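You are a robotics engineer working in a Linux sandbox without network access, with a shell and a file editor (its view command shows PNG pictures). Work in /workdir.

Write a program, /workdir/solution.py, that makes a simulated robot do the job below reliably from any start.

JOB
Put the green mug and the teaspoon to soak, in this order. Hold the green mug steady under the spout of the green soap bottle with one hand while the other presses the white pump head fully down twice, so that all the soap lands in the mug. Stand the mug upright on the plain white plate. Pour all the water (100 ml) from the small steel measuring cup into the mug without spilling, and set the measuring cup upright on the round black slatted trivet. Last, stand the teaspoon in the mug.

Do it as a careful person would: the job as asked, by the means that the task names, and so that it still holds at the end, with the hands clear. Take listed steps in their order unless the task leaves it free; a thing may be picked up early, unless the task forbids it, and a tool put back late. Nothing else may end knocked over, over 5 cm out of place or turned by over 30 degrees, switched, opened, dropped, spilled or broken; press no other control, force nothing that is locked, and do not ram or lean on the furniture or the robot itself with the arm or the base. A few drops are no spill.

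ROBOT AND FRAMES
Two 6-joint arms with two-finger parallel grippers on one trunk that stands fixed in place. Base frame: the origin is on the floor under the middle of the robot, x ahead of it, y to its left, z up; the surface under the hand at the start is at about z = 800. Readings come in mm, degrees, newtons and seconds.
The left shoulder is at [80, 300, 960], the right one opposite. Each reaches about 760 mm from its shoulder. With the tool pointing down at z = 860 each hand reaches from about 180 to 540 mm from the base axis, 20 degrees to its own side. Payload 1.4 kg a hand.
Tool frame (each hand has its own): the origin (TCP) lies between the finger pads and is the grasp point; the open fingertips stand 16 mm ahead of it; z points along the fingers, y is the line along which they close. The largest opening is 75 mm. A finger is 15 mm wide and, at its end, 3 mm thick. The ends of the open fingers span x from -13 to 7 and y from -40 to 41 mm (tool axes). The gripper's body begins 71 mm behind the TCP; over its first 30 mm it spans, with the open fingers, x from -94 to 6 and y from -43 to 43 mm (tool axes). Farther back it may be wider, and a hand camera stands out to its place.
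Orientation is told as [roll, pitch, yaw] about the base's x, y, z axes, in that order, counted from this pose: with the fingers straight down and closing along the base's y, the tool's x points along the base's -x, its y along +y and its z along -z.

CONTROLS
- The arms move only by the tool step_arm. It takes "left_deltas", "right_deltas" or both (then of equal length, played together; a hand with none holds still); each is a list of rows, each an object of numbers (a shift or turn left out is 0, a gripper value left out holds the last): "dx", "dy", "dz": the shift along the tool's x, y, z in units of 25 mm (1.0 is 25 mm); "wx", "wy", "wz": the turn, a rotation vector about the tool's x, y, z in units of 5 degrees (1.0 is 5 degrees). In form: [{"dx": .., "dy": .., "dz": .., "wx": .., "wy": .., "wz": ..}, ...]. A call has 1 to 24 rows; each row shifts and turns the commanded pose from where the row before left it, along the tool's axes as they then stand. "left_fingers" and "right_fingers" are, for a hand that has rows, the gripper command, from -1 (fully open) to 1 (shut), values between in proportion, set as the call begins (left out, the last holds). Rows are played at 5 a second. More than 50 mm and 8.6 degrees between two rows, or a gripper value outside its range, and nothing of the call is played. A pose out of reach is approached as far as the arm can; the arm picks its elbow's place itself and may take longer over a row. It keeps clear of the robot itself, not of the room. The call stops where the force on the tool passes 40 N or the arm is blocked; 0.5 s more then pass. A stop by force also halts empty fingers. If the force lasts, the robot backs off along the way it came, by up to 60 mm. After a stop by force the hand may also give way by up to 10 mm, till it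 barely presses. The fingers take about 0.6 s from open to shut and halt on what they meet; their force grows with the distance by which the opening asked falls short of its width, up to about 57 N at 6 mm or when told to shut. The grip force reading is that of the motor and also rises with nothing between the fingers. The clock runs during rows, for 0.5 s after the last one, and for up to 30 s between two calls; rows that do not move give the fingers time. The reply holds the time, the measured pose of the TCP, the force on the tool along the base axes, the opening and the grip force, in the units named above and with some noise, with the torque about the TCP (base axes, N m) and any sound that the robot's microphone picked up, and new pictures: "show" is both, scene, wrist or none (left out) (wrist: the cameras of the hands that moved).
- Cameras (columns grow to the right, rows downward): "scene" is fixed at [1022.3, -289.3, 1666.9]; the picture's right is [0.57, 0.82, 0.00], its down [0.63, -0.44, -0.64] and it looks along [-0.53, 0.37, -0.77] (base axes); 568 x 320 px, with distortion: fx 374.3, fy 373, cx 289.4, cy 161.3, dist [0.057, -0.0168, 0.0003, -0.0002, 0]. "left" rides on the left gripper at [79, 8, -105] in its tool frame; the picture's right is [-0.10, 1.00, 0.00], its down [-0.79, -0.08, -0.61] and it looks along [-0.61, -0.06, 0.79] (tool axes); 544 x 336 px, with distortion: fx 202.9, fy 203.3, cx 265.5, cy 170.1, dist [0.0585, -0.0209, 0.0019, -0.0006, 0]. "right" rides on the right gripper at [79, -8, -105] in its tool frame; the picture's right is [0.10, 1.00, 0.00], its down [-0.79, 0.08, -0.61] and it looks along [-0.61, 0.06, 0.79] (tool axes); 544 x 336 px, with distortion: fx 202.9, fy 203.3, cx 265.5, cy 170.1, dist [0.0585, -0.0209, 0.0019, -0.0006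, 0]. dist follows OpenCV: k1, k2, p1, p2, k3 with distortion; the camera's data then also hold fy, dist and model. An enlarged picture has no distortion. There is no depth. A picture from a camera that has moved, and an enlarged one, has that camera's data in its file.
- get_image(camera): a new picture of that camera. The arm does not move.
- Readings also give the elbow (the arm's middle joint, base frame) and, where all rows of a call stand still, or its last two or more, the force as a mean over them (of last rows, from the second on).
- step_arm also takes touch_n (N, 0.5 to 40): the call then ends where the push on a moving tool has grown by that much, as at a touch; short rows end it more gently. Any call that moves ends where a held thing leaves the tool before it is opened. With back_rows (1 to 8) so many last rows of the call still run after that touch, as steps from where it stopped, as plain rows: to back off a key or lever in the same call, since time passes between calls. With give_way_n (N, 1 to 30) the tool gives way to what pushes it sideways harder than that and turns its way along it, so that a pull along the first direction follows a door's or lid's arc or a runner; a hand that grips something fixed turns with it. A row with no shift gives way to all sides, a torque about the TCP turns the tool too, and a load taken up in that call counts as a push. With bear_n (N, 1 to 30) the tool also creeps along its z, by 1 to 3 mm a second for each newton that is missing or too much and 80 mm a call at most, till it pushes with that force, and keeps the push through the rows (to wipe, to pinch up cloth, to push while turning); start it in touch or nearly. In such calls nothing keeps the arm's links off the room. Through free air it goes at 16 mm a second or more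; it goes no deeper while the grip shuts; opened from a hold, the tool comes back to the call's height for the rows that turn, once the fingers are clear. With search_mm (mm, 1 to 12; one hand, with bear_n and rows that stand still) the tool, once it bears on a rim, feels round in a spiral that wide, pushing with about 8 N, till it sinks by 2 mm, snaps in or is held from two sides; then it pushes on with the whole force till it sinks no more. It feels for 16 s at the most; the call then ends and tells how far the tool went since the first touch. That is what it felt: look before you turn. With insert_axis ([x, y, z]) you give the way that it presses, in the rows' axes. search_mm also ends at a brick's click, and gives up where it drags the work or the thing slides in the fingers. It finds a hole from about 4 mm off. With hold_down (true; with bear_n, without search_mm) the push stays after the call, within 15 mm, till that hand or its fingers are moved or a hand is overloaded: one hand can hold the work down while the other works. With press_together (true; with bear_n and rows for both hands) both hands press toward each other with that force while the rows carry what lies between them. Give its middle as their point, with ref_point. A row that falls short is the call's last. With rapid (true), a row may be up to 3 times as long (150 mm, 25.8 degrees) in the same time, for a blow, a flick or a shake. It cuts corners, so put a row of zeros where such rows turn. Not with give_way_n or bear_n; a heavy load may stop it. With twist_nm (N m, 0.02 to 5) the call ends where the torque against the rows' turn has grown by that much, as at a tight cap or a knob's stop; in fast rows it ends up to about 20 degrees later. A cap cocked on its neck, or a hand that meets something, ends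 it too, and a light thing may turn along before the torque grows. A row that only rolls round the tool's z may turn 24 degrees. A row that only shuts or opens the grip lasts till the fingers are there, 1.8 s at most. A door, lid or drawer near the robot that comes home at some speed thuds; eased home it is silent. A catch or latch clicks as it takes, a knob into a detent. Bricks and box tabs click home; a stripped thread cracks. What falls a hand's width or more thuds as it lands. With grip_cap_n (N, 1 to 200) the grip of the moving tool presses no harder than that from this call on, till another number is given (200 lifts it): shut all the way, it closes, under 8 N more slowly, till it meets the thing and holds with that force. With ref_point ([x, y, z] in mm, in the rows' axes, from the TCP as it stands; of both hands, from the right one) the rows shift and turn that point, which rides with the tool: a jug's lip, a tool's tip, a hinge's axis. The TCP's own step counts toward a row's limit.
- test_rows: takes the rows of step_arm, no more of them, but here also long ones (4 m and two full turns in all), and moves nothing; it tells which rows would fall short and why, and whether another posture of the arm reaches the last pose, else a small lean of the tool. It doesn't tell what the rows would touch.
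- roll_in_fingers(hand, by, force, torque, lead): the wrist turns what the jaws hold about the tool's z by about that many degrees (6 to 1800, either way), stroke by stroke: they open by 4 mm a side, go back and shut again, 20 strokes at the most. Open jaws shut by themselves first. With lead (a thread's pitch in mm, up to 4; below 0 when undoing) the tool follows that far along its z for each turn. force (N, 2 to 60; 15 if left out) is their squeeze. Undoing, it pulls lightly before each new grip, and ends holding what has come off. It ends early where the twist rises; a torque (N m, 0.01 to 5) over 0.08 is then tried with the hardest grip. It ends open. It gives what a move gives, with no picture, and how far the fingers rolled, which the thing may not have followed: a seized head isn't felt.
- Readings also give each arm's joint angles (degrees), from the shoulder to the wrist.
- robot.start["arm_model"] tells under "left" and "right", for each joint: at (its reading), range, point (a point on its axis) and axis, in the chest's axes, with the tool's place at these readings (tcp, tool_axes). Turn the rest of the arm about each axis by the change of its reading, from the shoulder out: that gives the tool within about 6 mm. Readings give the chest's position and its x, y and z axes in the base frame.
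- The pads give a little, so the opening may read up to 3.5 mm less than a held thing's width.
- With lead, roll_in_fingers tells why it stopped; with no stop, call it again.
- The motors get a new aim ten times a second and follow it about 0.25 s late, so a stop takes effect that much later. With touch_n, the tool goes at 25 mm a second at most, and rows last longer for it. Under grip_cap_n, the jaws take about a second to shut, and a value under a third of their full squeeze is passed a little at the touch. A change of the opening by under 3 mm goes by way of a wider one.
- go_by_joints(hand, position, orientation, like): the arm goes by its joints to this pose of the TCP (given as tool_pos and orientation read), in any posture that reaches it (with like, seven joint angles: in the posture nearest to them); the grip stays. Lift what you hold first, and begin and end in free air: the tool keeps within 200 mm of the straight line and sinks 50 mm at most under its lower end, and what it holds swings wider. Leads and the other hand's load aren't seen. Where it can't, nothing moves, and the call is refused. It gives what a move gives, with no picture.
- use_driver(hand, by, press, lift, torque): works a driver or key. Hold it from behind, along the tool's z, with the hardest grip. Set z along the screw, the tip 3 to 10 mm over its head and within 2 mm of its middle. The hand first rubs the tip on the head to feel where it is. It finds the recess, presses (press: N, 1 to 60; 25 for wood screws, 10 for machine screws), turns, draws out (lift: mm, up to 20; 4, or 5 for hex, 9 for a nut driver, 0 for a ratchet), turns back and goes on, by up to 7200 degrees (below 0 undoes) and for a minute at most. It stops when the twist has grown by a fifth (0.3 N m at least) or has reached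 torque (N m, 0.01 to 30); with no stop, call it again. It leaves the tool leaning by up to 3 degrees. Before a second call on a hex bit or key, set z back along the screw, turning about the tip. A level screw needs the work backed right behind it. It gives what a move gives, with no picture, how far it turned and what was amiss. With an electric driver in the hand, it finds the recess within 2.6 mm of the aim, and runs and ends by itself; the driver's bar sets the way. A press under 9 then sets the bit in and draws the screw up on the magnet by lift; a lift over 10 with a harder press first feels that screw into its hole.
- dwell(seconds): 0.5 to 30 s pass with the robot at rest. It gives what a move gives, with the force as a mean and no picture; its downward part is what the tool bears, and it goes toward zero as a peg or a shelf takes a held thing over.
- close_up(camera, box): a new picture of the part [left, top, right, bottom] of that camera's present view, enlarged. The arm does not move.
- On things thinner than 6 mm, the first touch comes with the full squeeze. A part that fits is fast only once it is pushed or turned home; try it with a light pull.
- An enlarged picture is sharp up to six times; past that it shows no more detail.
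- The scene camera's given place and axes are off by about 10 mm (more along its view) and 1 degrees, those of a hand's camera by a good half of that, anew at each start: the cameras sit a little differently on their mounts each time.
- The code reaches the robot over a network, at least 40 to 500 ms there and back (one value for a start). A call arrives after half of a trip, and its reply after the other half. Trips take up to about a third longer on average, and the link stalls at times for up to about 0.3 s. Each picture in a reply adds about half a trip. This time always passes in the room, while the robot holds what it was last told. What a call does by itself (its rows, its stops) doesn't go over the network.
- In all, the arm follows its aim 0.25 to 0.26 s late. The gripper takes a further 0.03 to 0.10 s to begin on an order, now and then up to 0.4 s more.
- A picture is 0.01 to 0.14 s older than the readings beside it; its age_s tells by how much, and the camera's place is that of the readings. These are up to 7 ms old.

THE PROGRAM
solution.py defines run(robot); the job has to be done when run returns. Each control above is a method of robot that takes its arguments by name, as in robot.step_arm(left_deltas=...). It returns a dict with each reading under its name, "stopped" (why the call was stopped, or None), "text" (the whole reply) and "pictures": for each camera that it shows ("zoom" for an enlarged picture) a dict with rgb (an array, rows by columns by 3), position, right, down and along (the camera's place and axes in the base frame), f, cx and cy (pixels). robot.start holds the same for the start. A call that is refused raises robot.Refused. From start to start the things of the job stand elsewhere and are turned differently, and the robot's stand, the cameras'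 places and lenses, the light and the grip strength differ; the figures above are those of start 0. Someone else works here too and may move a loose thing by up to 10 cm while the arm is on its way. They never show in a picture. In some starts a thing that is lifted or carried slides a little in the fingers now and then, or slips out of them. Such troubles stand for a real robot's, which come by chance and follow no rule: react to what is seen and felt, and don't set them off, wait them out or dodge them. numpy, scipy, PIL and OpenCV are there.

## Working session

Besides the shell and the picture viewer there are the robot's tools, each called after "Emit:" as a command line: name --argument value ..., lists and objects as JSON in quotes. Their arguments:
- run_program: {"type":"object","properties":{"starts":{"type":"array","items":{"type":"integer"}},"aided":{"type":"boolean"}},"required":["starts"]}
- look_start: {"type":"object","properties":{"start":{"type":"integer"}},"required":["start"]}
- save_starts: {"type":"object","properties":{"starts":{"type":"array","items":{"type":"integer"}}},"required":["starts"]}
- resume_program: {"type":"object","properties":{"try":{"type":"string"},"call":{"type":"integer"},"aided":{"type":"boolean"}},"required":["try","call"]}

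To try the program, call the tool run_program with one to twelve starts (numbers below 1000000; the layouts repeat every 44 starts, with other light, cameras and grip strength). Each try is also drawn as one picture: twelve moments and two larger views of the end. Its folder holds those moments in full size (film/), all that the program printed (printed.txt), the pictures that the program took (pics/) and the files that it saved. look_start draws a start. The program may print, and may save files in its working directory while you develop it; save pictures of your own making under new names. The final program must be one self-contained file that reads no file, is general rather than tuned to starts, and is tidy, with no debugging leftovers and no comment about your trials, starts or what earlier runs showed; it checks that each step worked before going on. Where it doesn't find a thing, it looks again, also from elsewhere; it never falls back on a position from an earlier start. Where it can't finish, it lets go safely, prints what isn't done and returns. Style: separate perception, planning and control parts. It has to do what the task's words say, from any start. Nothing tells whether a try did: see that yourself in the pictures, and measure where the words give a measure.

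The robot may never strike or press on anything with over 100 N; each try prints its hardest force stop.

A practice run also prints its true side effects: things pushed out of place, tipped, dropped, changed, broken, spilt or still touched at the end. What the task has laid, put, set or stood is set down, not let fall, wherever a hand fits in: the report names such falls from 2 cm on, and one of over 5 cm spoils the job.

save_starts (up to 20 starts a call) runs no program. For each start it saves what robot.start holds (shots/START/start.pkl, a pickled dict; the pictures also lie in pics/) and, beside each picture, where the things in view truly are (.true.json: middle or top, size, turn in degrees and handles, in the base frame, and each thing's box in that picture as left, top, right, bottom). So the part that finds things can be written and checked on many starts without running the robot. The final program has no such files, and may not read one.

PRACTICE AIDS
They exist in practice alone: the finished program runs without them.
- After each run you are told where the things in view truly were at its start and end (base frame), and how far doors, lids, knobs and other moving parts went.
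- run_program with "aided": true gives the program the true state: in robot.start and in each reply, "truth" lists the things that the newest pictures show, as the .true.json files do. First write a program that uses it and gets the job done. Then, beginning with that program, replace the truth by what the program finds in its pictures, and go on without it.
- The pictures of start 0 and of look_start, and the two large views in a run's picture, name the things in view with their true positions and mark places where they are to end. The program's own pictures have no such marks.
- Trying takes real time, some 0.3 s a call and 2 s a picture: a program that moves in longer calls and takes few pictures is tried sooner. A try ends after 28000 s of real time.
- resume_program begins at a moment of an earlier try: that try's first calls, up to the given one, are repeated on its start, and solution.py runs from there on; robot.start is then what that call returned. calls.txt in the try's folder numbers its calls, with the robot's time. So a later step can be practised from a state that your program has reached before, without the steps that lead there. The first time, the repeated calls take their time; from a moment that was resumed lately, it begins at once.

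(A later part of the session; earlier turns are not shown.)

```bash
cd /workdir && sed -n 1,632p src/b_perception.py
```

```text
from a_models import *  # dev-only

# ======================================================================================
# PERCEPTION: outlines of the things, matched to pictures and fused in one belief
# ======================================================================================

# A mark is a point of a thing with what a picture should show there. Its columns: point (3),
# tangent (3), radius of the tube whose outline it lies on (signed), cue, weight.
EDGE, GREEN, NOT_GREEN, DARK, PLAIN, BUSY = range(6)


def marks(points, count, radius=0.0, cue=EDGE, weight=1.0):
    """Marks along a line; with a radius, along both outlines of a tube round it."""
    cuts = spaced(points, 2 * count + 1)
    tangents = np.diff(cuts[::2], axis=0)
    rows = np.c_[cuts[1::2], tangents / length(tangents)[:, None]]
    return np.vstack([np.c_[rows, np.tile([offset, cue, weight], (count, 1))] for offset in {radius, -radius}])


def upright(bottom, top):
    return [(0, 0, bottom), (0, 0, top)]


def both_sides(points, count, **options):
    return [marks(np.asarray(points) * [1, sign, 1], count, **options) for sign in (1, -1)]


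CUP_HANDLE_SIDE = np.array([(43, 7.3, 50.4), (85, 8.3, 50.4), (114, 9.8, 50.2), (122, 7.6, 50.3), (125.5, 2, 50.3)])
SPOON_BOWL_SIDE = np.array([(-23, 0, 9), (-21, 5.4, 9), (-14, 11, 8.5), (-4, 14, 8.4), (5, 14.6, 8.3), (13, 13, 8.4), (21.5, 6, 8.7)])

# For each thing: the marks that look alike from every side, and those that tell how it is turned.
MARKS = {
    "mug": ([marks(arc(37.4, 94.6), 28), marks(arc(37, 1.7), 20, weight=0.7), marks(upright(8, 90), 7, 38.4),
             *[marks(arc(35.5, z), 12, cue=GREEN) for z in (20, 47, 75)], marks(arc(18, 95), 6, cue=NOT_GREEN, weight=2)],
            [marks(MUG_HANDLE, 10, 5.7), marks(MUG_HANDLE[1:-1], 8, cue=GREEN, weight=1.5)]),
    "cup": ([marks(arc(38.8, 52), 32), marks(upright(8, 48), 3, 36.8, weight=0.4), marks(arc(36.4, 0.5), 16, weight=0.3),
             marks(arc(20, 52), 6, cue=NOT_GREEN), marks(upright(15, 35), 3, 55, PLAIN, 0.4)],
            both_sides(CUP_HANDLE_SIDE, 10)),
    "spoon": ([marks(arc(6, 8), 5, cue=BUSY), marks(arc(42, 0), 8, cue=PLAIN, weight=0.5)],
              [*both_sides(SPOON_BOWL_SIDE, 10), marks(SPOON_HANDLE[:4], 6, 1.7), marks(SPOON_HANDLE[3:], 6, 2.9),
               marks(SPOON_HANDLE[1:], 5, 17, PLAIN, 0.5), marks([(130, -9, 3), (130, 9, 3)], 2, cue=PLAIN)]),
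    "bottle": ([marks(upright(8, 96), 8, 39.3), marks(arc(38.4, 1), 20, weight=0.7), marks(arc(39.2, 100.5), 16, weight=0.3),
                marks(upright(120, 131), 2, 15.5), marks(arc(15, 175.5), 10, weight=0.5),
                *[marks(arc(r, z), 8, cue=GREEN) for r, z in ((36.5, 17), (36.5, 90), (24, 109), (10, 124))],
                marks(arc(7, 176), 4, cue=NOT_GREEN)],
               [marks([(17, 0, 167.8), (72, 0, 167.8)], 7, 3.0, weight=0.8), marks([(20, 0, 168), (70, 0, 168)], 4, cue=NOT_GREEN),
                *[marks(arc(40, z, -50, 50), 5, weight=0.7) for z in (29.5, 80)],
                *both_sides([(24.6, 31.5, 33), (24.6, 31.5, 75)], 3, weight=0.7),
                *[marks(arc(39, z, -42, 42), 5, cue=NOT_GREEN) for z in (40, 68)], marks(arc(36.5, 54, 70, 290), 12, cue=GREEN)]),
    "plate": ([marks(arc(99.4, 19.2), 48), marks(arc(68, 19), 12, cue=PLAIN), marks(arc(30, 19), 5, cue=PLAIN)], []),
    "trivet": ([marks(arc(90.3, 16), 48), marks(arc(85, 18), 24, cue=DARK), marks(arc(25, 17), 8, cue=NOT_GREEN)], []),
    "roll": ([marks(arc(55.6, 230), 24), marks(arc(20, 229.5), 12), marks(upright(10, 225), 10, 55.5), marks(arc(55.7, 0), 16),
              marks(upright(40, 150), 5, 25, PLAIN)], []),
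    "jug": ([marks(arc(60, 145), 28), marks(upright(10, 70), 4, 52), marks(upright(70, 135), 4, 56.5),
             marks(arc(50, 1), 20), marks(arc(30, 100), 6, cue=NOT_GREEN)], []),
}
# A hand's camera sees the held cup from the side, where its foot and wall tell more than its rim.
HELD_MARKS = {"cup": [marks(arc(36.4, 0.5, -80, 80), 12), marks(upright(4, 44), 4, 36.8, weight=0.7), marks([(39, -6, 43), (39, 6, 43)], 3)]}
CORES = {"mug": (35.0, 4.0, 92.0), "cup": (35.0, 4.0, 49.0), "bottle": (36.0, 4.0, 97.0)}


@dataclass
class Outline:
    marks: np.ndarray
    core: tuple = None

    @classmethod
    def of(cls, name, body=True, turned=True, on_table=True, held=False):
        rows = np.vstack(MARKS[name][0] * body + MARKS[name][1] * turned + HELD_MARKS.get(name, []) * held).astype(np.float32)
        return cls(rows if on_table else rows[rows[:, 7] != PLAIN], CORES.get(name))

    @classmethod
    def of_fingers(cls, opening):
        outer = np.array([(6, 3.1, 12), (6, 5, 0), (6, 8.4, -15), (6, 14.9, -30), (6, 21.2, -45), (6, 24.2, -54)])
        inner = np.array([(-7, 0.2, 14), (-20, 0.7, 2), (-35, 1.8, -14), (-48, 2.6, -29)])
        apart = [0, opening / 2.0, 0]
        return cls(np.vstack(both_sides(outer + apart, 12) + both_sides(inner + apart, 9)).astype(np.float32))

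    def behind_core(self, points, rays):
        """Which points the thing's own body hides."""
        if self.core is None:
            return np.zeros(points.shape[:-1], bool)
        radius, bottom, top = self.core
        x, y, z = np.moveaxis(points, -1, 0)
        dx, dy, dz = np.moveaxis(rays, -1, 0)
        a, b = dx * dx + dy * dy + 1e-6, x * dx + y * dy
        root = np.sqrt(np.maximum(b * b - a * (x * x + y * y - radius ** 2), 0.0))
        dz = np.where(dz == 0, 1e-6, dz)
        low, high = (bottom - z) / dz, (top - z) / dz
        enter = np.maximum(np.maximum((-b - root) / a, np.minimum(low, high)), 0.0)
        return enter < np.minimum((-b + root) / a, np.maximum(low, high))


def camera_pose(picture):
    pose = shift(picture["position"])
    axes = np.stack([picture[axis] for axis in ("right", "down", "along")], -1)
    pose[:3, :3] = Rotation.from_matrix(axes).as_matrix()
    return pose


def pinhole(picture, f, centre, size):
    """The picture as a plain pinhole camera would have taken it, and where it has content."""
    lens = np.array([[picture["f"], 0, picture["cx"]], [0, picture.get("fy", picture["f"]), picture["cy"]], [0, 0, 1]])
    plain = np.array([[f, 0, centre[0]], [0, f, centre[1]], [0, 0, 1]])
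    u, v = cv2.initUndistortRectifyMap(lens, np.asarray(picture.get("dist", np.zeros(5))), None, plain, size, cv2.CV_32FC1)
    height, width = picture["rgb"].shape[:2]
    inset = np.minimum(np.minimum(u, width - 1 - u), np.minimum(v, height - 1 - v))
    return cv2.remap(picture["rgb"], u, v, cv2.INTER_LINEAR, borderMode=cv2.BORDER_REPLICATE), np.maximum(inset, 0.0)


def ramp(values, low, high):
    return np.clip((values - low) / (high - low), 0.0, 1.0)


class View:
    """Pictures from one place, joined and turned into maps of the cues."""

    def __init__(self, camera, pictures):
        self.camera, self.f = camera, float(pictures[0]["f"])
        corners = np.array([(np.array([(0, 0), p["rgb"].shape[1::-1]]) - (p["cx"], p["cy"])) * self.f / p["f"] for p in pictures])
        self.centre = -corners[:, 0].min(0)
        self.size = tuple(int(n) for n in corners[:, 1].max(0) + self.centre)
        total, share = np.zeros(self.size[::-1] + (3,), np.float32), np.zeros(self.size[::-1], np.float32)
        for picture in pictures:
            rgb, inset = pinhole(picture, self.f, self.centre, self.size)
            total += rgb * (inset + 1e-4)[..., None]
            share += inset + 1e-4
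        self.rgb = (total / share[..., None]).astype(np.uint8)
        self.blank = share < 2.5
        self.cover = np.where(self.blank, 0, np.inf).astype(np.float32)
        self._find_cues()

    def _find_cues(self):
        smooth = cv2.GaussianBlur(self.rgb.astype(np.float32), (0, 0), 0.9)
        gx, gy = (cv2.Sobel(smooth, cv2.CV_32F, *order, scale=0.125) for order in ((1, 0), (0, 1)))
        power, doubled = cv2.cartToPolar((gx * gx - gy * gy).mean(-1), 2.0 * (gx * gy).mean(-1))
        slope = np.sqrt(power)
        grain = float(np.clip(np.percentile(slope[::3, ::3], 35), 0.35, 1.2))
        dx, dy = (np.int16(50.0 * part) for part in cv2.polarToCart(slope, doubled / 2.0))
        ridge = cv2.Canny(dx, dy, 90.0 * grain, 140.0 * grain, L2gradient=True) > 0
        strength = (ridge * slope / (slope + 4.0 * grain)).astype(np.float32)
        self._edges, self._blurred = cv2.merge(cv2.polarToCart(strength, doubled)), (None, None)

        sample = smooth[::3, ::3].reshape(-1, 3) + 6.0
        cast = np.median(sample[sample.sum(1) >= np.percentile(sample.sum(1), 80)], axis=0)
        red, green, blue = cv2.split((smooth + 6.0) * (cast.mean() / cast))
        bright, dim = np.maximum(np.maximum(red, green), blue), np.minimum(np.minimum(red, green), blue)
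        white = np.percentile(bright[::3, ::3], 92)
        greenness = ramp(1.0 - np.maximum(red, blue) / green, 0.08, 0.22)
        calm = 1.0 - ramp(cv2.blur(slope, (3, 3)), 2.0 + 2.0 * grain, 5.0 + 3.0 * grain)
        plain = calm * ramp(bright / white, 0.33, 0.48) * ramp(dim / bright, 0.7, 0.78)
        cues = [np.ones_like(red), greenness, 1.0 - greenness, 1.0 - ramp(bright / white, 0.6, 0.8), plain, 1.0 - calm]
        self.cues = np.stack([np.uint8(255.0 * cue) for cue in cues], -1)

    def edges(self, blur):
        """Thin edges as vectors of twice their normal's angle, spread over some pixels."""
        blur = 1.5 ** round(np.log(blur) / np.log(1.5))
        if self._blurred[0] != blur:
            self._blurred = blur, cv2.GaussianBlur(self._edges, (0, 0), blur) * np.float32(2.5 * blur)
        return self._blurred[1]

    def pixels(self, points):
        """Pixels of points that are given in the camera's frame."""
        return points[..., :2] * (self.f / np.maximum(points[..., 2:], 10.0)) + self.centre.astype(points.dtype)

    def cells(self, pixels):
        u, v = (np.clip(pixels[..., i] + 0.5, 0, self.size[i] - 1).astype(np.int32) for i in (0, 1))
        return v, u

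    def hide(self, parts):
        """Note the convex parts (in the camera's frame) that may stand before a thing."""
        self.cover.fill(np.inf)
        rim = direction(np.arange(0.0, 360.0, 45.0))
        for part in sorted(parts, key=lambda part: -part[:, 2].mean()):
            part = part[part[:, 2] > 15.0]
            if len(part):
                points = (part[:, None, :3] + (part[:, None, 3:] + 2.0) * rim).reshape(-1, 3)
                hull = cv2.convexHull(np.int32(np.clip(self.pixels(points), -5000, 5000)))
                cv2.fillConvexPoly(self.cover, hull, float(part[:, 2].mean()))
        self.cover[self.blank] = 0.0

    def project(self, outline, poses):
        """Pixels, normals and depths of the marks, and how well each faces the camera: an edge that points at it counts little."""
        poses = poses.astype(np.float32) if len(poses) > 10 else poses
        points, tangents, radii = outline.marks[:, :3], outline.marks[:, 3:6], outline.marks[:, 6:7]
        rays = inverse(poses)[:, None, :3, 3] - points
        across = np.cross(tangents, rays)
        distance = np.sqrt((across * across).sum(-1, keepdims=True)) + 1e-6
        across /= distance
        sine = np.clip(radii / distance, -0.9, 0.9)
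        normals = np.sqrt(1.0 - sine * sine) * across + sine * np.cross(across, tangents)
        points = points + radii * normals
        rotations = np.swapaxes(poses[:, :3, :3], 1, 2)
        inside = points @ rotations + poses[:, None, :3, 3]
        normals = (normals @ rotations)[..., :2]
        normals /= np.sqrt((normals * normals).sum(-1, keepdims=True)) + 1e-9
        broadside = np.maximum(ramp(distance[..., 0] / np.sqrt((rays * rays).sum(-1)), 0.0, 0.5), outline.marks[:, 7] != EDGE)
        return self.pixels(inside), normals, inside[..., 2], broadside * ~outline.behind_core(points, rays)

    def strength(self, cells, normals, blur):
        """How strong an edge with these normals lies at these cells; negative for one that crosses."""
        field, (x, y) = self.edges(blur)[cells], np.moveaxis(normals, -1, 0)
        return np.clip(field[..., 0] * (x * x - y * y) + field[..., 1] * 2.0 * x * y, -0.5, 0.8)

    def judge(self, outline, poses, blur):
        """For each pose: how well what is seen of the thing fits (about 0 to 1), and how much is seen."""
        cue, weights = outline.marks[:, 7].astype(int), outline.marks[:, 8]
        fits, shares = [], []
        for chunk in np.array_split(poses, 1 + len(poses) * len(cue) // 100000):
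            pixels, normals, depths, facing = self.project(outline, chunk)
            cells = self.cells(pixels)
            seen = weights * facing * ((self.cover[cells] > np.maximum(depths, 0.0)) & (depths > 20.0))
            edge, colour = seen * (cue == EDGE), seen * (cue != EDGE)
            fit = (edge * self.strength(cells, normals, blur)).sum(1) / (0.8 * edge.sum(1) + 1.0)
            fits.append(fit - (colour * (1.0 - self.cues[cells + (cue,)] / np.float32(255))).sum(1) / (colour.sum(1) + 1.0))
            shares.append(seen.sum(1) / np.maximum((weights * facing).sum(1), 0.6 * weights.sum()))
        return np.concatenate(fits), np.concatenate(shares)


def evidence(fit, share):
    return share * (fit - 0.15)


@dataclass
class Match:
    """A thing's pose in one view, as a twist from the expected one."""
    step: np.ndarray
    information: np.ndarray
    fit: float
    share: float
    surprise: float


def normal_motion(view, outline, pose, step):
    """The marks at a pose, and how far each moves across its edge for each part of a twist."""
    pixels, normals, depths, facing = view.project(outline, pose @ twist(step + np.vstack([np.zeros(6), 0.01 * np.eye(6)])))
    seen = (facing[0] > 0.0) & (view.cover[view.cells(pixels[0])] > np.maximum(depths[0], 0.0)) & (depths[0] > 20.0)
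    seen &= outline.marks[:, 7] == EDGE
    jacobian = ((pixels[1:] - pixels[0]) * normals[0]).sum(-1).T / 0.01
    return pixels[0][seen], normals[0][seen], depths[0][seen], (outline.marks[:, 8] * facing[0])[seen], jacobian[seen]


def refine(view, outline, pose, prior, step):
    """Pull the outline onto the nearest edges."""
    offsets, information = np.arange(-8.0, 8.5, 0.5), np.zeros((6, 6))
    for width in (3.0, 2.5, 2.0, 1.6, 1.4, 1.4):
        pixels, normals, depths, weights, jacobian = normal_motion(view, outline, pose, step)
        cells = view.cells(pixels[:, None] + offsets[:, None] * normals[:, None])
        pull = np.maximum(view.strength(cells, normals[:, None], 0.7), 0.0) ** 2 * np.exp(-0.5 * (offsets / width) ** 2)
        total = pull.sum(1) + 1e-9
        variance = (0.7 ** 2 + (0.7 * view.f / depths) ** 2) * max(1.0, len(pixels) / 16.0)
        weighted = jacobian.T * (weights * total / (total + 0.3) / variance)
        information = weighted @ jacobian
        step = step + np.linalg.solve(information + prior, weighted @ (pull @ offsets / total) - prior @ step)
    fit, share = view.judge(outline, (pose @ twist(step))[None], 1.5)
    return Match(step, information, float(fit[0]), float(share[0]), float(step @ prior @ step))
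< truncated lines 257-342 >
...hbours())
        return poses[0], untwist(inverse(poses[0]) @ poses[1:]).T / 0.01

    def _update(self, jacobian, information, pull):
        cross = self.spread @ jacobian.T
        gain = cross @ np.linalg.inv(np.eye(len(pull)) + information @ jacobian @ cross)
        self.state = self.state + gain @ pull
        spread = self.spread - gain @ information @ cross.T
        self.spread = (spread + spread.T) / 2.0

    def tell(self, function, doubt):
        """Take in that a function of the state is zero, within these standard deviations."""
        values, information = function(self._neighbours()), np.diag(1.0 / np.square(doubt))
        self._update((values[1:] - values[0]).T / 0.01, information, -information @ values[0])

    def absorb(self, jacobian, found):
        """Take in a match of the pose that has this jacobian."""
        pull = (np.linalg.inv(jacobian @ self.spread @ jacobian.T) + found.information) @ found.step
        damping = np.linalg.inv(np.eye(6) + found.information @ self.MATCH_FLOOR)
        self._update(jacobian, damping @ found.information, damping @ pull)

    def loosen(self, key, doubt):
        self.spread[self.block[key], self.block[key]] += np.diag(np.square(doubt))

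    def shake(self, name, doubt):
        """A thing may have shifted: on the table, or (in the tool's axes) between the fingers."""
        change, local = np.eye(6), self.local(name)
        if name in self.holder:
            change = untwist(inverse(local) @ twist(0.01 * change) @ local).T / 0.01
        self.spread[self.block[name], self.block[name]] += change @ np.diag(np.square(doubt)) @ change.T

    def define(self, name, function, doubt, holder=None):
        """Give a thing a new pose, as a function of the state, with some more doubt."""
        self.anchor[name], jacobian = self.linearise(function)
        change = np.eye(len(self.state))
        change[self.block[name]] = jacobian
        self.spread = change @ self.spread @ change.T
        self.state[self.block[name]] = 0.0
        self.loosen(name, doubt)
        self.holder.pop(name, None)
        self.last_stood.pop(name, None)
        if holder:
            self.holder[name] = holder

    def place(self, name, pose, doubt, holder=None):
        self.define(name, lambda x: np.tile(pose, (len(x), 1, 1)), doubt, holder)

    def hold(self, name, side, pose, doubt):
        """A hand holds a thing; its pose and the doubt are in the tool's frame."""
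        self.place(name, pose, np.full(6, 0.3), side)
        self.shake(name, doubt)

    def forget(self, name):
        if name not in self.holder:
            self.last_stood[name] = SOLIDS[name], self.pose(name)
        self.anchor.pop(name, None)
        self.holder.pop(name, None)

    def read(self, reply):
        for side in SIDES:
            self.arm_moved(side, read_joints(reply, side), reply[side + "_gripper_width"])

    def arm_moved(self, side, joints, opening):
        """The play in an arm's joints changes as it moves."""
        block, moved = self.block[side, "slack"], np.abs(joints - self.joints[side]).max()
        keep = np.exp(-moved / 40.0) * (1.0 - 0.1 * min(moved, 1.0))
        self.state[block] *= keep
        self.spread[block] *= keep
        self.spread[:, block] *= keep
        self.loosen((side, "slack"), np.sqrt(1.0 - keep ** 2) * np.array(self.ARM_DOUBT["slack"]))
        self.joints[side], self.opening[side] = joints, opening


def shoulder_distance(spots):
    return np.min([length(spots - arm_root(side)[:2]) for side in SIDES], axis=0)


def peaks(spots, merit, apart, count):
    """The best spots that lie some way from each other."""
    order, chosen = np.argsort(-merit), []
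    while len(order) and len(chosen) < count:
        chosen.append(order[0])
        order = order[length(spots[order] - spots[order[0]]) > apart]
    return chosen


class Table:
    """A map of the table within reach: where it is, where it is bare, and where something unknown lies."""

    STEP, CLUTTER_HEIGHT, SPECK_AREA = 5.0, 150.0, 750.0
    CORNER = np.array([100.0, -950.0])
    GRID = CORNER + STEP * np.moveaxis(np.mgrid[:170, :380], 0, -1)
    IN_REACH = shoulder_distance(GRID) < 880.0

    def __init__(self):
        self.inside = self.IN_REACH
        self._room = np.zeros(self.inside.shape, np.float32)
        self._clutter = np.full(self.inside.shape, 999.0, np.float32)

    def survey(self, view, eye, shading):
        """Map it from a view in which the known things and the arms have been hidden; shadows lie under some beads."""
        cells = view.cells(view.pixels(carry(eye, np.dstack([self.GRID, np.full(self.inside.shape, TABLE_Z)]))))
        known, colour = np.isfinite(view.cover[cells]), view.rgb[cells].astype(float) + 1.0
        plain = (view.cues[cells][..., PLAIN] > 128) & ~known
        light = colour.mean(-1)
        top = np.median(colour[plain & (light >= np.percentile(light[plain], 75))], axis=0)
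        ratio = colour / top
        alike = plain & (ratio.min(-1) > 0.68) & (ratio.min(-1) > 0.9 * ratio.max(-1))
        count, labels = cv2.connectedComponents(np.uint8(self._grow(alike, -6.0)), connectivity=4)
        bright = np.bincount(labels[ratio.min(-1) > 0.88], minlength=count)[1:]
        bare = self._grow(np.isin(labels, 1 + np.flatnonzero(bright > 0.1 * bright.max())), 6.0)
        hull = cv2.fillConvexPoly(np.zeros(bare.shape, np.uint8), cv2.convexHull(cv2.findNonZero(np.uint8(bare))), 1) > 0
        shaded = np.zeros(hull.shape, bool)
        shaded[self._cells(shading)] = True
        strange = self._grow(hull, -15.0) & ~alike & ~self._grow(known, 20.0) & ~self._grow(shaded, 45.0)
        labels = cv2.connectedComponents(np.uint8(self._grow(self._grow(strange, -6.0), 6.0)))[1]
        strange = (labels > 0) & (np.bincount(labels.ravel())[labels] * self.STEP ** 2 > self.SPECK_AREA) | view.blank[cells]
        self.inside = self._grow(hull, 15.0) & self.IN_REACH
        self._clutter = self._distance(strange & (np.cumsum(bare, axis=0) * self.STEP > 60.0))
        self._room = self._distance(~hull | strange)

    def _distance(self, mask):
        return np.minimum(cv2.distanceTransform(np.uint8(~mask), cv2.DIST_L2, 5), 200.0) * self.STEP

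    def _grow(self, mask, by):
        return self._distance(mask) <= by if by > 0 else self._distance(~mask) > -by

    def _cells(self, points):
        index = np.int32((points[..., :2] - self.CORNER) / self.STEP + 0.5)
        return tuple(np.clip(index[..., i], 0, self.inside.shape[i] - 1) for i in (0, 1))

    def spots(self, near=None, within=np.inf):
        return self.GRID[self.inside & (True if near is None else length(self.GRID - near[:2]) < within)]

    def room(self, points):
        """How far these points lie from the table's edge and from unknown things."""
        return self._room[self._cells(points)]

    def clutter_distance(self, points):
        return np.hypot(self._clutter[self._cells(points)], np.maximum(points[..., 2] - TABLE_Z - self.CLUTTER_HEIGHT, 0.0))


class Sight:
    """Takes pictures, finds the things in them and keeps the belief up to date."""

    ORDER = ("bottle", "trivet", "plate", "mug", "roll", "jug", "cup", "spoon")
    FIT = {"mug": 0.45, "cup": 0.42, "spoon": 0.38, "bottle": 0.42, "plate": 0.25, "trivet": 0.55, "roll": 0.33, "jug": 0.33}
    FIRST_FIT = {"mug": 0.5, "cup": 0.55, "spoon": 0.6, "bottle": 0.45, "plate": 0.45, "trivet": 0.7, "roll": 0.55, "jug": 0.62}
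    SLID_FIT = {"mug": 0.52, "cup": 0.55, "spoon": 0.62}
    WORK_RADIUS, PICKING_REACH, TOO_NEAR = 530.0, 740.0, 115.0
    DETAIL = {"mug": 0.45, "cup": 0.45, "spoon": 0.62, "bottle": 0.42}
    YAWS = np.arange(0.0, 360.0, 4.0)
    GRAZING = np.tan(np.radians(24.0))

    def __init__(self, robot, belief):
        self.robot, self.belief = robot, belief
        self.table, self.rng = Table(), np.random.default_rng(0)
        self.turn_votes, self.decoys, self.glimpses = {}, {name: [] for name in SOLIDS}, {name: [] for name in SOLIDS}

    def rest(self, seconds):
        self.belief.read(self.robot.dwell(seconds=seconds))

    def hand_view(self, side):
        self.rest(0.5)
        return View(side, [self.robot.get_image(camera=side)["pictures"][side]])

    def _zoom(self, centre, part):
        """An enlarged part of the scene camera's picture."""
        size = np.array(self.robot.start["pictures"]["scene"]["rgb"].shape[1::-1])
        corner = np.clip(np.asarray(centre) - part / 2.0, 0.0, 1.0 - part)
        box = [int(round(n)) for n in np.r_[corner * size, (corner + part) * size]]
        return self.robot.close_up(camera="scene", box=box)["pictures"]["zoom"]

    def overview(self):
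        return View("scene", [self._zoom((u, v), 0.4) for u in (0.2, 0.5, 0.8) for v in (0.2, 0.5, 0.8)])

    def scene_view(self, point, reach):
        """The scene camera's view of what lies within some reach of a point."""
        picture, inside = self.robot.start["pictures"]["scene"], carry(inverse(self.belief.camera("scene")), point)
        size, scale = np.array(picture["rgb"].shape[1::-1]), picture["f"] / inside[2]
        centre = (inside[:2] * scale + (picture["cx"], picture["cy"])) / size
        return View("scene", [self._zoom(centre, float(np.clip(2.0 * reach * scale / size[1], 0.2, 0.5)))])

    def _match(self, view, outline, function):
        pose, jacobian = self.belief.linearise(function)
        spread = jacobian @ self.belief.spread @ jacobian.T + 1e-6 * np.eye(6)
        return match(view, outline, pose, spread, self.rng), jacobian

    def _hide(self, view, without=()):
        eye = inverse(self.belief.camera(view.camera))
        view.hide([move_beads(eye, part) for part in self.belief.parts(without)])
        return eye

    def _hide_others(self, view, name):
        return self._hide(view, (name, "plate", "trivet"))

    def _outline(self, name):
        held = name in self.belief.holder
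        return Outline.of(name, turned=name not in self.turn_votes, on_table=not held and on_table(self.belief.pose(name)), held=held)

    def _match_thing(self, view, name):
        self._hide_others(view, name)
        return self._match(view, self._outline(name), lambda x: inverse(self.belief.camera(view.camera, x)) @ self.belief.pose(name, x))

    def see_fingers(self, view):
        """Learn how a hand's camera sits on its mount from the fingers in its picture."""
        belief, side = self.belief, view.camera
        view.hide([])
        found, jacobian = self._match(view, Outline.of_fingers(belief.opening[side]),
                                      lambda x: inverse(belief.camera(side, x)) @ belief.tool(side, x))
        if found.fit > 0.6:
            belief.absorb(jacobian, found)
        return found.fit > 0.6

    def see(self, view, name, shifted=None, fits=FIT):
        """Look for a thing where it is believed to be: True, False, or None if the view can't tell.

        With shifted, it may lie off by about that much.
        """
        if shifted is not None:
            spread = self.belief.spread.copy()
            self.belief.shake(name, shifted)
            verdict = self.see(view, name, fits=fits)
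            self.belief.spread = self.belief.spread if verdict else spread
            return verdict
        belief = self.belief
        expected = self._hide_others(view, name) @ belief.pose(name)
        detail = view.f / max(expected[2, 3], 1.0) / self.DETAIL.get(name, 0.35)
        if view.judge(self._outline(name), expected[None], 1.5)[1][0] < 0.25 or detail < 0.7:
            return None
        found, jacobian = self._match_thing(view, name)
        self.last = found  # dev-only
        if found.share < (0.3 if name in belief.holder else 0.4):
            return None
        if found.fit < fits[name] or found.surprise > 25.0:
            gone = found.fit < 0.6 * self.FIT[name] or found.surprise > 25.0
            return False if gone and detail > 1.0 and found.share > 0.6 and expected[2, 3] > self.TOO_NEAR else None
        belief.absorb(jacobian, found)
        if name in self.turn_votes:
            self._vote_on_turn(view, name)
        return True

    def _vote_on_turn(self, view, name):
        """Add up over views where a thing's handle or spout points, till one way stands out."""
        belief = self.belief
        poses = inverse(belief.camera(view.camera)) @ belief.pose(name) @ turn("z", self.YAWS)
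        blur = np.clip(1.5 * view.f / poses[0, 2, 3], 1.5, 3.0)
        votes = self.turn_votes[name] = self.turn_votes[name] + evidence(*view.judge(Outline.of(name, body=False), poses, blur))
        best = self.YAWS[votes.argmax()]
        if votes.max() > max(votes[np.abs(wrap(self.YAWS - best)) > 25.0].max(), 0.0) + 0.3:
            del self.turn_votes[name]
            belief.define(name, lambda x: belief.local(name, x) @ turn("z", best), [0, 0, 0, 0, 0, 4.0])
            self.see(view, name)

    def track(self, view, name, steady=False):
        """Like see, but follow a thing that has slid in the fingers or been moved on the table, unless it is steady."""
        belief = self.belief
        if steady:
            return self.see(view, name) or None
        if name in belief.holder:
            return (self.see(view, name, [1.5, 0.5, 1.5, 1.0, 2.0, 1.0])
                    or self.see(view, name, [7.0, 1.5, 7.0, 3.0, 10.0, 3.0], self.SLID_FIT))
        place, turns = belief.pose(name)[:3, 3], bool(MARKS[name][1])
        verdict = self.see(view, name, [0.6, 0.6, 0.0, 0.0, 0.0, 0.6 * turns])
        if verdict or self._grazing(view, place):
            return verdict or None
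        if self.see(view, name, [6.0, 6.0, 1.0, 0.5, 0.5, 6.0 * turns], self.FIRST_FIT | self.SLID_FIT):
            return True
        spots = self.table.spots(place, 135.0)
        return None if verdict is None else self.find(view, name, spots[~self._grazing(view, spots)])

    def _grazing(self, view, places):
        """Whether a view meets the table at too flat an angle at these places."""
        eye = self.belief.camera(view.camera)[:3, 3]
        return eye[2] - TABLE_Z < self.GRAZING * length(places[..., :2] - eye[:2])

    def track_all(self, view, names=ORDER, steady=()):
        return {name: self.track(view, name, name in steady) for name in self.ORDER if name in names and name in self.belief.anchor}

    def choose_hold(self, views, name, poses, doubt, favours=0.0):
        """Take the one among these poses in the tool's frame that a held thing shows, with some favour for likely ones."""
        belief, merits = self.belief, []
        for pose in poses:
            belief.hold(name, belief.holder[name], pose, doubt)
            found = [self._match_thing(view, name)[0] for view in views]
            merits.append(sum(evidence(one.fit, one.share) - 0.006 * one.surprise for one in found))
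        self.results = merits  # dev-only
        belief.hold(name, belief.holder[name], poses[np.argmax(np.add(merits, favours))], doubt)
        for view in views:
            self.see(view, name)
```

```bash
cd /workdir && sed -n 257,342p src/b_perception.py; sed -n 673,760p src/b_perception.py; cat runs/064_start248/pics/713_right.json; ls runs/064_start248/pics | tail -5; ls runs | tail -60 | tr '\n' ' '
```

```text
def match(view, outline, pose, spread, rng):
    """The best fit among the poses that a covariance round the expected one allows."""
    root, prior = np.linalg.cholesky(spread), np.linalg.inv(spread)
    jacobian = normal_motion(view, outline, pose, np.zeros(6))[-1]
    doubt = np.sqrt(((jacobian @ root) ** 2).sum(1).mean()) if len(jacobian) else 0.0
    best, scale = np.zeros((1, 6)), 1.3
    while doubt * scale > 1.2:
        count = int(np.clip(60.0 * doubt * scale, 150, 1500))
        tries = np.vstack([best, best[np.arange(count) % len(best)] + scale * rng.standard_normal((count, 6))])
        merit = evidence(*view.judge(outline, pose @ twist(tries @ root.T), np.clip(doubt * scale / 3.5, 1.5, 6.0)))
        best, scale = tries[np.argsort(0.006 * (tries ** 2).sum(1) - merit)[:20]], 0.5 * scale
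    found = [refine(view, outline, pose, prior, step) for step in np.vstack([np.zeros(6), best[:3] @ root.T])[:1 + 3 * (len(best) > 1)]]
    return max(found, key=lambda m: evidence(m.fit, m.share) - 0.006 * m.surprise)


class Belief:
    """A Kalman filter over the errors of cameras and arms and over the poses of the things.

    Each block of the state has six numbers. A thing's block is a twist from its anchor, which lies
    in the base frame or, while the thing is held, in the tool frame of its holder.
    """

    ARM_DOUBT = {"offset": [0.7, 0.7, 0.7, 3.5, 1.5, 1.5], "base": [15, 8, 10, 0.2, 0.2, 0.2],
                 "mount": [4.5, 4.5, 4.5, 0.5, 0.5, 0.5], "slack": [0.12, 0.15, 0.15, 0.25, 0.25, 0.25]}
    MATCH_FLOOR = np.diag(np.square([0.6, 0.6, 0.6, 0.6, 0.6, 1.0]))

    def __init__(self, start):
        doubts = {"scene": [10, 10, 16, 1, 1, 1], **{name: np.ones(6) for name in SOLIDS},
                  **{(side, part): doubt for side in SIDES for part, doubt in self.ARM_DOUBT.items()}}
        self.block = {key: slice(6 * i, 6 * i + 6) for i, key in enumerate(doubts)}
        self.state = np.zeros(6 * len(doubts))
        self.spread = np.diag(np.square(np.concatenate(list(doubts.values()))))
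        self.anchor, self.holder, self.last_stood = {}, {}, {}
        self.scene = camera_pose(start["pictures"]["scene"])
        self.joints = {side: read_joints(start, side) for side in SIDES}
        self.opening = {side: start[side + "_gripper_width"] for side in SIDES}
        self.mount = {}
        for side in SIDES:
            read = forward(self.joints[side], side)
            self.mount[side] = inverse(read) @ camera_pose(start["pictures"][side])
            self.tell(lambda x: self.tool(side, x)[..., :3, 3] - read[:3, 3], [6.0, 6.0, 6.0])

    def _part(self, key, x):
        return (self.state if x is None else x)[..., self.block[key]]

    def model_joints(self, side, x=None):
        """The angles at which the links truly stand."""
        return self.joints[side] + self._part((side, "offset"), x) + self._part((side, "slack"), x)

    def base(self, side, x=None):
        return shift(arm_root(side)) @ twist(self._part((side, "base"), x)) @ shift(-arm_root(side))

    def tool(self, side, x=None):
        return self.base(side, x) @ forward(self.model_joints(side, x), side)

    def camera(self, camera, x=None):
        if camera == "scene":
            return self.scene @ twist(self._part("scene", x))
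        return self.tool(camera, x) @ self.mount[camera] @ twist(self._part((camera, "mount"), x))

    def local(self, name, x=None):
        """A thing's pose in its holder's tool frame, or in the base frame if it has no holder."""
        return self.anchor[name] @ twist(self._part(name, x))

    def pose(self, name, x=None):
        return self.tool(self.holder[name], x) @ self.local(name, x) if name in self.holder else self.local(name, x)

    def obstacles(self):
        """The solids of the things and their poses; one that is lost may still be where it last stood."""
        return self.last_stood | {name: (SOLIDS[name], self.pose(name)) for name in self.anchor}

    def parts(self, without=()):
        """The convex parts of the arms and of the things."""
        arms = [move_beads(self.base(side), part) for side in SIDES
                for part in arm_parts(self.model_joints(side), side, self.opening[side])]
        return arms + [move_beads(self.pose(name), part) for name in self.anchor if name not in without
                       for part in SOLIDS[name].parts()]

    def _neighbours(self):
        return self.state + np.vstack([np.zeros_like(self.state), 0.01 * np.eye(len(self.state))])

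    def linearise(self, function):
        """A pose that depends on the state, and how it twists as the state changes."""
        poses = function(self._neighbours())
    def find(self, view, name, spots):
        """Search these spots for a thing; if it is there, the belief has it from now on."""
        belief = self.belief
        for other in set(belief.anchor) - set(belief.holder) - {name}:
            stacked = {name, other} & set(CARRIED) and {name, other} & set(PROFILES)
            if SOLIDS[other].drums and not stacked:
                room = SOLIDS[other].drums[0][0] + (SOLIDS[name].drums[0][0] if SOLIDS[name].drums else 15.0)
                spots = spots[length(spots - belief.pose(other)[:2, 3]) > room - 12.0]
        if not len(spots):
            return False
        pose, found = max(self._candidates(view, name, spots), key=lambda pair: evidence(pair[1].fit, pair[1].share))
        self.last = self.first = found  # dev-only
        if found.fit < self.FIRST_FIT[name] or found.share < 0.4:
            if found.fit > 0.7 * self.FIRST_FIT[name] and found.share > 0.3:
                self.glimpses[name].append((found.fit, pose[:3, 3]))
            return False
        rocking = 1.0 + 8.0 * (name == "spoon" and not on_table(pose))
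        belief.place(name, pose @ twist(found.step * [1, 1, 0, 0, 0, 1]),
                     [25.0, 25.0, 0.3 * rocking, 0.3 * rocking, 0.3 * rocking, 8.0 if name == "spoon" else 0.1])
        if name in CORES:
            self.turn_votes[name] = np.zeros(len(self.YAWS))
        self.see(view, name)
        return True

    def likely_spots(self, name):
        """The things of the job stand round the bottle; where a look-alike was found, the thing is not."""
        if name == "roll":
            return self.table.GRID[self.table.IN_REACH]
        known = "bottle" in self.belief.anchor
        spots = self.table.spots(self.belief.pose("bottle")[:3, 3], self.WORK_RADIUS) if known else self.table.spots()
        for decoy in self.decoys[name]:
            spots = spots[length(spots - decoy[:2]) > 45.0]
        return spots[shoulder_distance(spots) < self.PICKING_REACH] if name in CARRIED else spots

    def find_missing(self, view, names):
        """Search a view for those of the things that are not known yet."""
        for name in self.ORDER:
            if name in names and name not in self.belief.anchor:
                self.find(view, name, self.likely_spots(name))

    def map_table(self, view):
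        things = [move_beads(self.belief.pose(name), SOLIDS[name].filled()) for name in CARRIED if name in self.belief.anchor]
        self.table.survey(view, self._hide(view), np.vstack(things + [np.zeros((0, 4))]))
{"position": [544.2, -254.6, 984.0], "right": [0.2182, 0.973, -0.0754], "down": [0.0083, 0.0754, 0.9971], "along": [0.9759, -0.2182, 0.0084], "f": 202.9, "cx": 265.5, "cy": 170.1, "fy": 203.3, "dist": [0.0585, -0.0209, 0.0019, -0.0006, 0], "model": "radial", "age_s": 0.032}989_zoom.png
993_right.json
993_right.png
997_right.json
997_right.png
053_start235 054_start310 054_start312 054_start313 054_start314 054_start317 054_start318 054_start324 054_start335 054_start336 054_start343 054_start347 054_start350 055_start310 055_start352 055_start353 055_start355 055_start359 055_start360 055_start363 055_start364 055_start365 055_start366 055_start367 055_start369 056_start369 057_start203 057_start205 057_start211 057_start369 058_start203 058_start211 059_start236 059_start237 059_start238 059_start239 059_start240 059_start241 059_start242 059_start243 059_start244 059_start245 059_start246 059_start247 060_start241 061_start241 062_start241 063_start241 064_start248 064_start249 064_start250 064_start251 064_start252 064_start253 064_start254 064_start255 064_start256 064_start257 064_start258 064_start259 
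```

```bash
cd /workdir && cat exp/devhooks.py | head -150; cat build.py; grep -h -i "stands" runs/05[4-8]*/log.txt | head -60
```

```text
# ---- dev hooks (logging only) ----
import time as _time, traceback as _tb, os as _os, pickle as _pk
np.set_printoptions(precision=1,suppress=True,linewidth=220)
_LOG=None;_BL=[];_HELD=set();_TR={};_N=[0];_CLK=[0.]
def _p(*a): print('%6.1f'%_CLK[0],*a,file=_LOG,flush=True)
_NAMES={'mug':'mug','cup':'measuring cup','spoon':'teaspoon','plate':'side plate','trivet':'trivet','bottle':'soap bottle'}
_CEN={'mug':(19,0,47.5),'cup':(43.5,0,26),'spoon':(47,0,7),'plate':(0,0,10),'trivet':(0,0,9),'bottle':(0,0,66)}
def _err(B,name):
    t=_TR.get(_NAMES.get(name))
    if t is None or name not in B.anchor: return ''
    P=B.pose(name);e=carry(P,_CEN[name])-t['centre']
    return 'err%s y%d tilt %d/%s'%(e.round().astype(int),wrap(yaw_of(P)+180*(name=='spoon')-t['yaw']) if name in('mug','cup','spoon') else 0,lean_of(P),t.get('tilt'))
class _Proxy:
    def __init__(s,r): s._r=r;s.start=r.start;s.Refused=r.Refused;s._note(r.start)
    def _note(s,r):
        if 'clock' in r: _CLK[0]=r['clock']
        for t in r.get('truth') or ():
            o=_TR.get(t['name']);_TR[t['name']]=t
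            if o and _BL and _LOG and t['name'] not in('soap pump','spatula'):
                d=np.subtract(t['centre'],o['centre']);n={v:k for k,v in _NAMES.items()}.get(t['name'])
                if (length(d)>2.5 or abs(wrap(t.get('yaw',0)-o.get('yaw',0)))>3) and n not in _BL[0].holder and n not in _HELD: _p('MOVED',t['name'],d,wrap(t.get('yaw',0)-o.get('yaw',0)))
            if _BL: _HELD.discard({v:k for k,v in _NAMES.items()}.get(t['name']))
        if _BL: _HELD.update(_BL[0].holder)
    def __getattr__(s,k):
        f=getattr(s._r,k)
        def g(**kw):
            r=f(**kw);s._note(r)
            if k=='step_arm':
                sd='left' if 'left_deltas' in kw else 'right'
                _p('      step',sd[0],len(kw[sd+'_deltas']),np.array(r[sd+'_tool_pos']),'w',r[sd+'_gripper_width'],'F',np.array(r[sd+'_contact_force']),r['stopped'] or '',*[l for l in r['text'].split('\n') if 'sound' in l.lower() or 'short' in l.lower() or 'heard' in l.lower()])
            if k=='test_rows' and 'short' in r['text']: _p('SHORT',r['text'][:200])
            return r
        return g
def _wrap(cls,name,after=None,before=None):
    f=getattr(cls,name)
    def g(self,*a,**k):
        if before: before(self,*a,**k)
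        r=f(self,*a,**k)
        if after: after(self,r,*a,**k)
        return r
    setattr(cls,name,g)
def _draw(view,S):
    sc=1 if view.size[0]>700 else 1.5
    im=cv2.resize(view.rgb,None,fx=sc,fy=sc,interpolation=cv2.INTER_CUBIC);B=S.belief
    for name in B.anchor:
        eye=S._hide_others(view,name);o=Outline.of(name);px,nr,dp,fc=view.project(o,(eye@B.pose(name))[None])
        seen=view.cover[view.cells(px[0])]>dp[0]
        for p,n,f,m,s,d in zip(px[0],nr[0],fc[0],o.marks,seen,dp[0]):
            if not f or d<20 or abs(p).max()>5000: continue
            p=(p+.5)*sc-.5;t=np.array([-n[1],n[0]])*1.5*sc
            if m[7]==0: cv2.line(im,tuple(np.int32((p-t)*16)),tuple(np.int32((p+t)*16)),(255,0,0) if s else (0,0,255),1,cv2.LINE_AA,4)
    _N[0]+=1;cv2.imwrite('v%03d.jpg'%_N[0],im[...,::-1],[cv2.IMWRITE_JPEG_QUALITY,88]);return _N[0]
_FITS={}
def _see_before(S,view,name,shifted=None,fits=None): S.last=None
def _see_after(S,r,view,name,shifted=None,fits=None):
    if shifted is None: _FITS.setdefault(name,[]).append('-' if S.last is None else '%s%.2f/%.1f/%d'%({True:'',False:'F',None:'?'}[r],S.last.fit,S.last.share,S.last.surprise))
_wrap(Sight,'see',_see_after,_see_before)
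def _track_after(S,r,view,*a):
    _p('   view',_draw(view,S),view.camera,' '.join('%s:%s'%(k,','.join(v)) for k,v in _FITS.items() if set(v)!={'-'}),list(S.turn_votes) or '');_FITS.clear()
def _track_before(S,view,names=Sight.ORDER,steady=()):
    _pk.dump(dict(belief=dict(S.belief.__dict__,last_stood={}),table=None,camera=view.camera,png=cv2.imencode('.png',view.rgb)[1],f=view.f,centre=view.centre,blank=np.packbits(view.blank),names=names,steady=steady,votes=S.turn_votes,truth=_TR,n=_N[0]+1,t=_CLK[0]),open('track%03d.pkl'%(_N[0]+1),'wb'))
_wrap(Sight,'track_all',_track_after,_track_before)
_wrap(Sight,'find',lambda S,r,view,name,*a:_p('   find',view.camera,name,r,'%.2f/%.1f'%(S.first.fit,S.first.share) if hasattr(S,'first') else '',_err(S.belief,name)))
_wrap(Sight,'choose_hold',lambda S,r,views,*a:_p('   hold',[_draw(v,S) for v in views],r,np.round(np.array(S.results)*100),_err(S.belief,'spoon')))
def _ss(S,r,view):
    _p('  spoon_stands',view.camera,r,'%.2f/%.1f'%(S.last.fit,S.last.share));_pk.dump((view.rgb,view.f,view.centre,inverse(S.belief.camera(view.camera))@S.belief.pose('mug')),open('stands%d.pkl'%_N[0],'wb'))
_wrap(Sight,'spoon_stands',_ss)
_wrap(Scout,'check',lambda s,r,side,names:_p('  check',side,r,*['| %s %s'%(n,_err(s.belief,n)) for n in names]))
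def _surv(s,r):
    _BL[:]=[s.belief]
    for n in s.belief.anchor: _p('  have',n,s.belief.pose(n)[:2,3],'%d'%yaw_of(s.belief.pose(n)),n in s.sure,_err(s.belief,n))
    for sd in SIDES: _p('  cal',sd,s.belief._part((sd,'offset'),None),s.belief._part((sd,'base'),None)[:3])
    tb=s.sight.table;cv2.imwrite('table.png',np.uint8(np.dstack([tb.inside*120,np.minimum(tb._room*2,255),(tb._clutter==0)*255]))[::-1,::-1])
_wrap(Scout,'survey',_surv)
_wrap(Scout,'look_at',before=lambda s,p,e:_p('look_at',p))
_wrap(Router,'route',lambda s,r,a,b:_p('    route',s.space.side,None if r is None else len(r),'m%d'%s.margin,'gaps',s.end_gaps,'to',b))
def _weight(s):
    u=s._sag(s.joints,1.0);return float(u@(s.joints-s.aim+s.lead)/(u@u))
Arm.weight=_weight
_wrap(Arm,'settle',lambda s,r,*a:_p('    settled',s.side,'miss %.1f W %.1f'%(s.miss(),s.weight())))
_wrap(Job,'reach_over',lambda s,r,name,st:_p('PICK',name,r[0],GRASPS[name].index(r[1]),s.planner.totals[:3],untwist(r[2]@inverse(r[1].meant))[3:]))
_wrap(Job,'bring',lambda s,r,side,st,c,*a:_p('BROUGHT',st.name,type(st).__name__,st.meets,r,'%.1f'%c[r or 0]))
_wrap(Job,'on_pump',lambda s,r,side,touch:_p('  on_pump',r,carry(s.belief.tool(side),FINGERTIP)-carry(touch,FINGERTIP),'tilt %d'%(180-lean_of(touch))))
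def _rec(s):
    _p('RECOVER',_N[0]);_pk.dump((dict(s.belief.__dict__,last_stood={}),s.sight.table.__dict__),open('belief%d.pkl'%_N[0],'wb'))
_wrap(Job,'recover',before=_rec)
_oi=Trouble.__init__
def _ti(self,*a): _p('TROUBLE',*a);_oi(self,*a)
Trouble.__init__=_ti
_run=run
def run(robot):
    global _LOG
    cv2.setNumThreads(1);_LOG=open('log.txt','w');t0=_time.process_time()
    try: _run(_Proxy(robot))
    except Exception: _tb.print_exc(file=_LOG);print('CRASH',_tb.format_exc()[-400:])
    _p('cpu',_time.process_time()-t0);_LOG.close()
import sys,re
parts=['a_geometry','a_models','b_perception','c_planning','d_control','e_job']
dev='dev' in sys.argv
out=[]
for p in parts:
    lines=open(f'/workdir/src/{p}.py').read().split('\n')
    lines=[l for l in lines if not ('# dev-only' in l and (l.startswith('from ') or not dev))]
    out.append('\n'.join(lines).strip('\n'))
text='\n\n\n'.join(out)+'\n'
if dev: text+='\n\n'+open('/workdir/exp/devhooks.py').read()
open('/workdir/solution.py','w').write(text)
compile(text,'solution.py','exec');print(len(text.split('\n')),'lines',('DEV' if dev else 'FINAL'))
    if not self.scout.spoon_stands():
  File "solution.py", line 2045, in spoon_stands
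    if not self.scout.spoon_stands():
  File "solution.py", line 2045, in spoon_stands
    if not self.scout.spoon_stands():
  File "solution.py", line 2045, in spoon_stands
    if not self.scout.spoon_stands():
  File "solution.py", line 2045, in spoon_stands
    if not self.scout.spoon_stands():
  File "solution.py", line 2045, in spoon_stands
    if not self.scout.spoon_stands():
  File "solution.py", line 2045, in spoon_stands
    if not self.scout.spoon_stands():
  File "solution.py", line 2045, in spoon_stands
    if not self.scout.spoon_stands():
  File "solution.py", line 2045, in spoon_stands
    if not self.scout.spoon_stands():
  File "solution.py", line 2045, in spoon_stands
    if not self.scout.spoon_stands():
  File "solution.py", line 2045, in spoon_stands
 956.4   spoon_stands scene 1.0 0.82/1.0
 515.6   spoon_stands scene 1.0 0.91/1.0
 622.1   spoon_stands scene 1.0 0.82/1.0
 457.3   spoon_stands scene 1.0 0.87/1.0
 602.3   spoon_stands scene 1.0 0.76/1.0
 530.6   spoon_stands scene 1.0 0.90/1.0
 507.6   spoon_stands scene 1.0 0.87/1.0
 769.3   spoon_stands scene 1.0 0.83/1.0
 509.1   spoon_stands scene 1.0 0.78/1.0
 562.9   spoon_stands scene 1.0 0.84/1.0
 573.8   spoon_stands scene 1.0 0.76/1.0
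 654.5   spoon_stands scene 0.5541486033606063 0.62/1.0
 675.3   spoon_stands right 1.0 0.88/1.0
```

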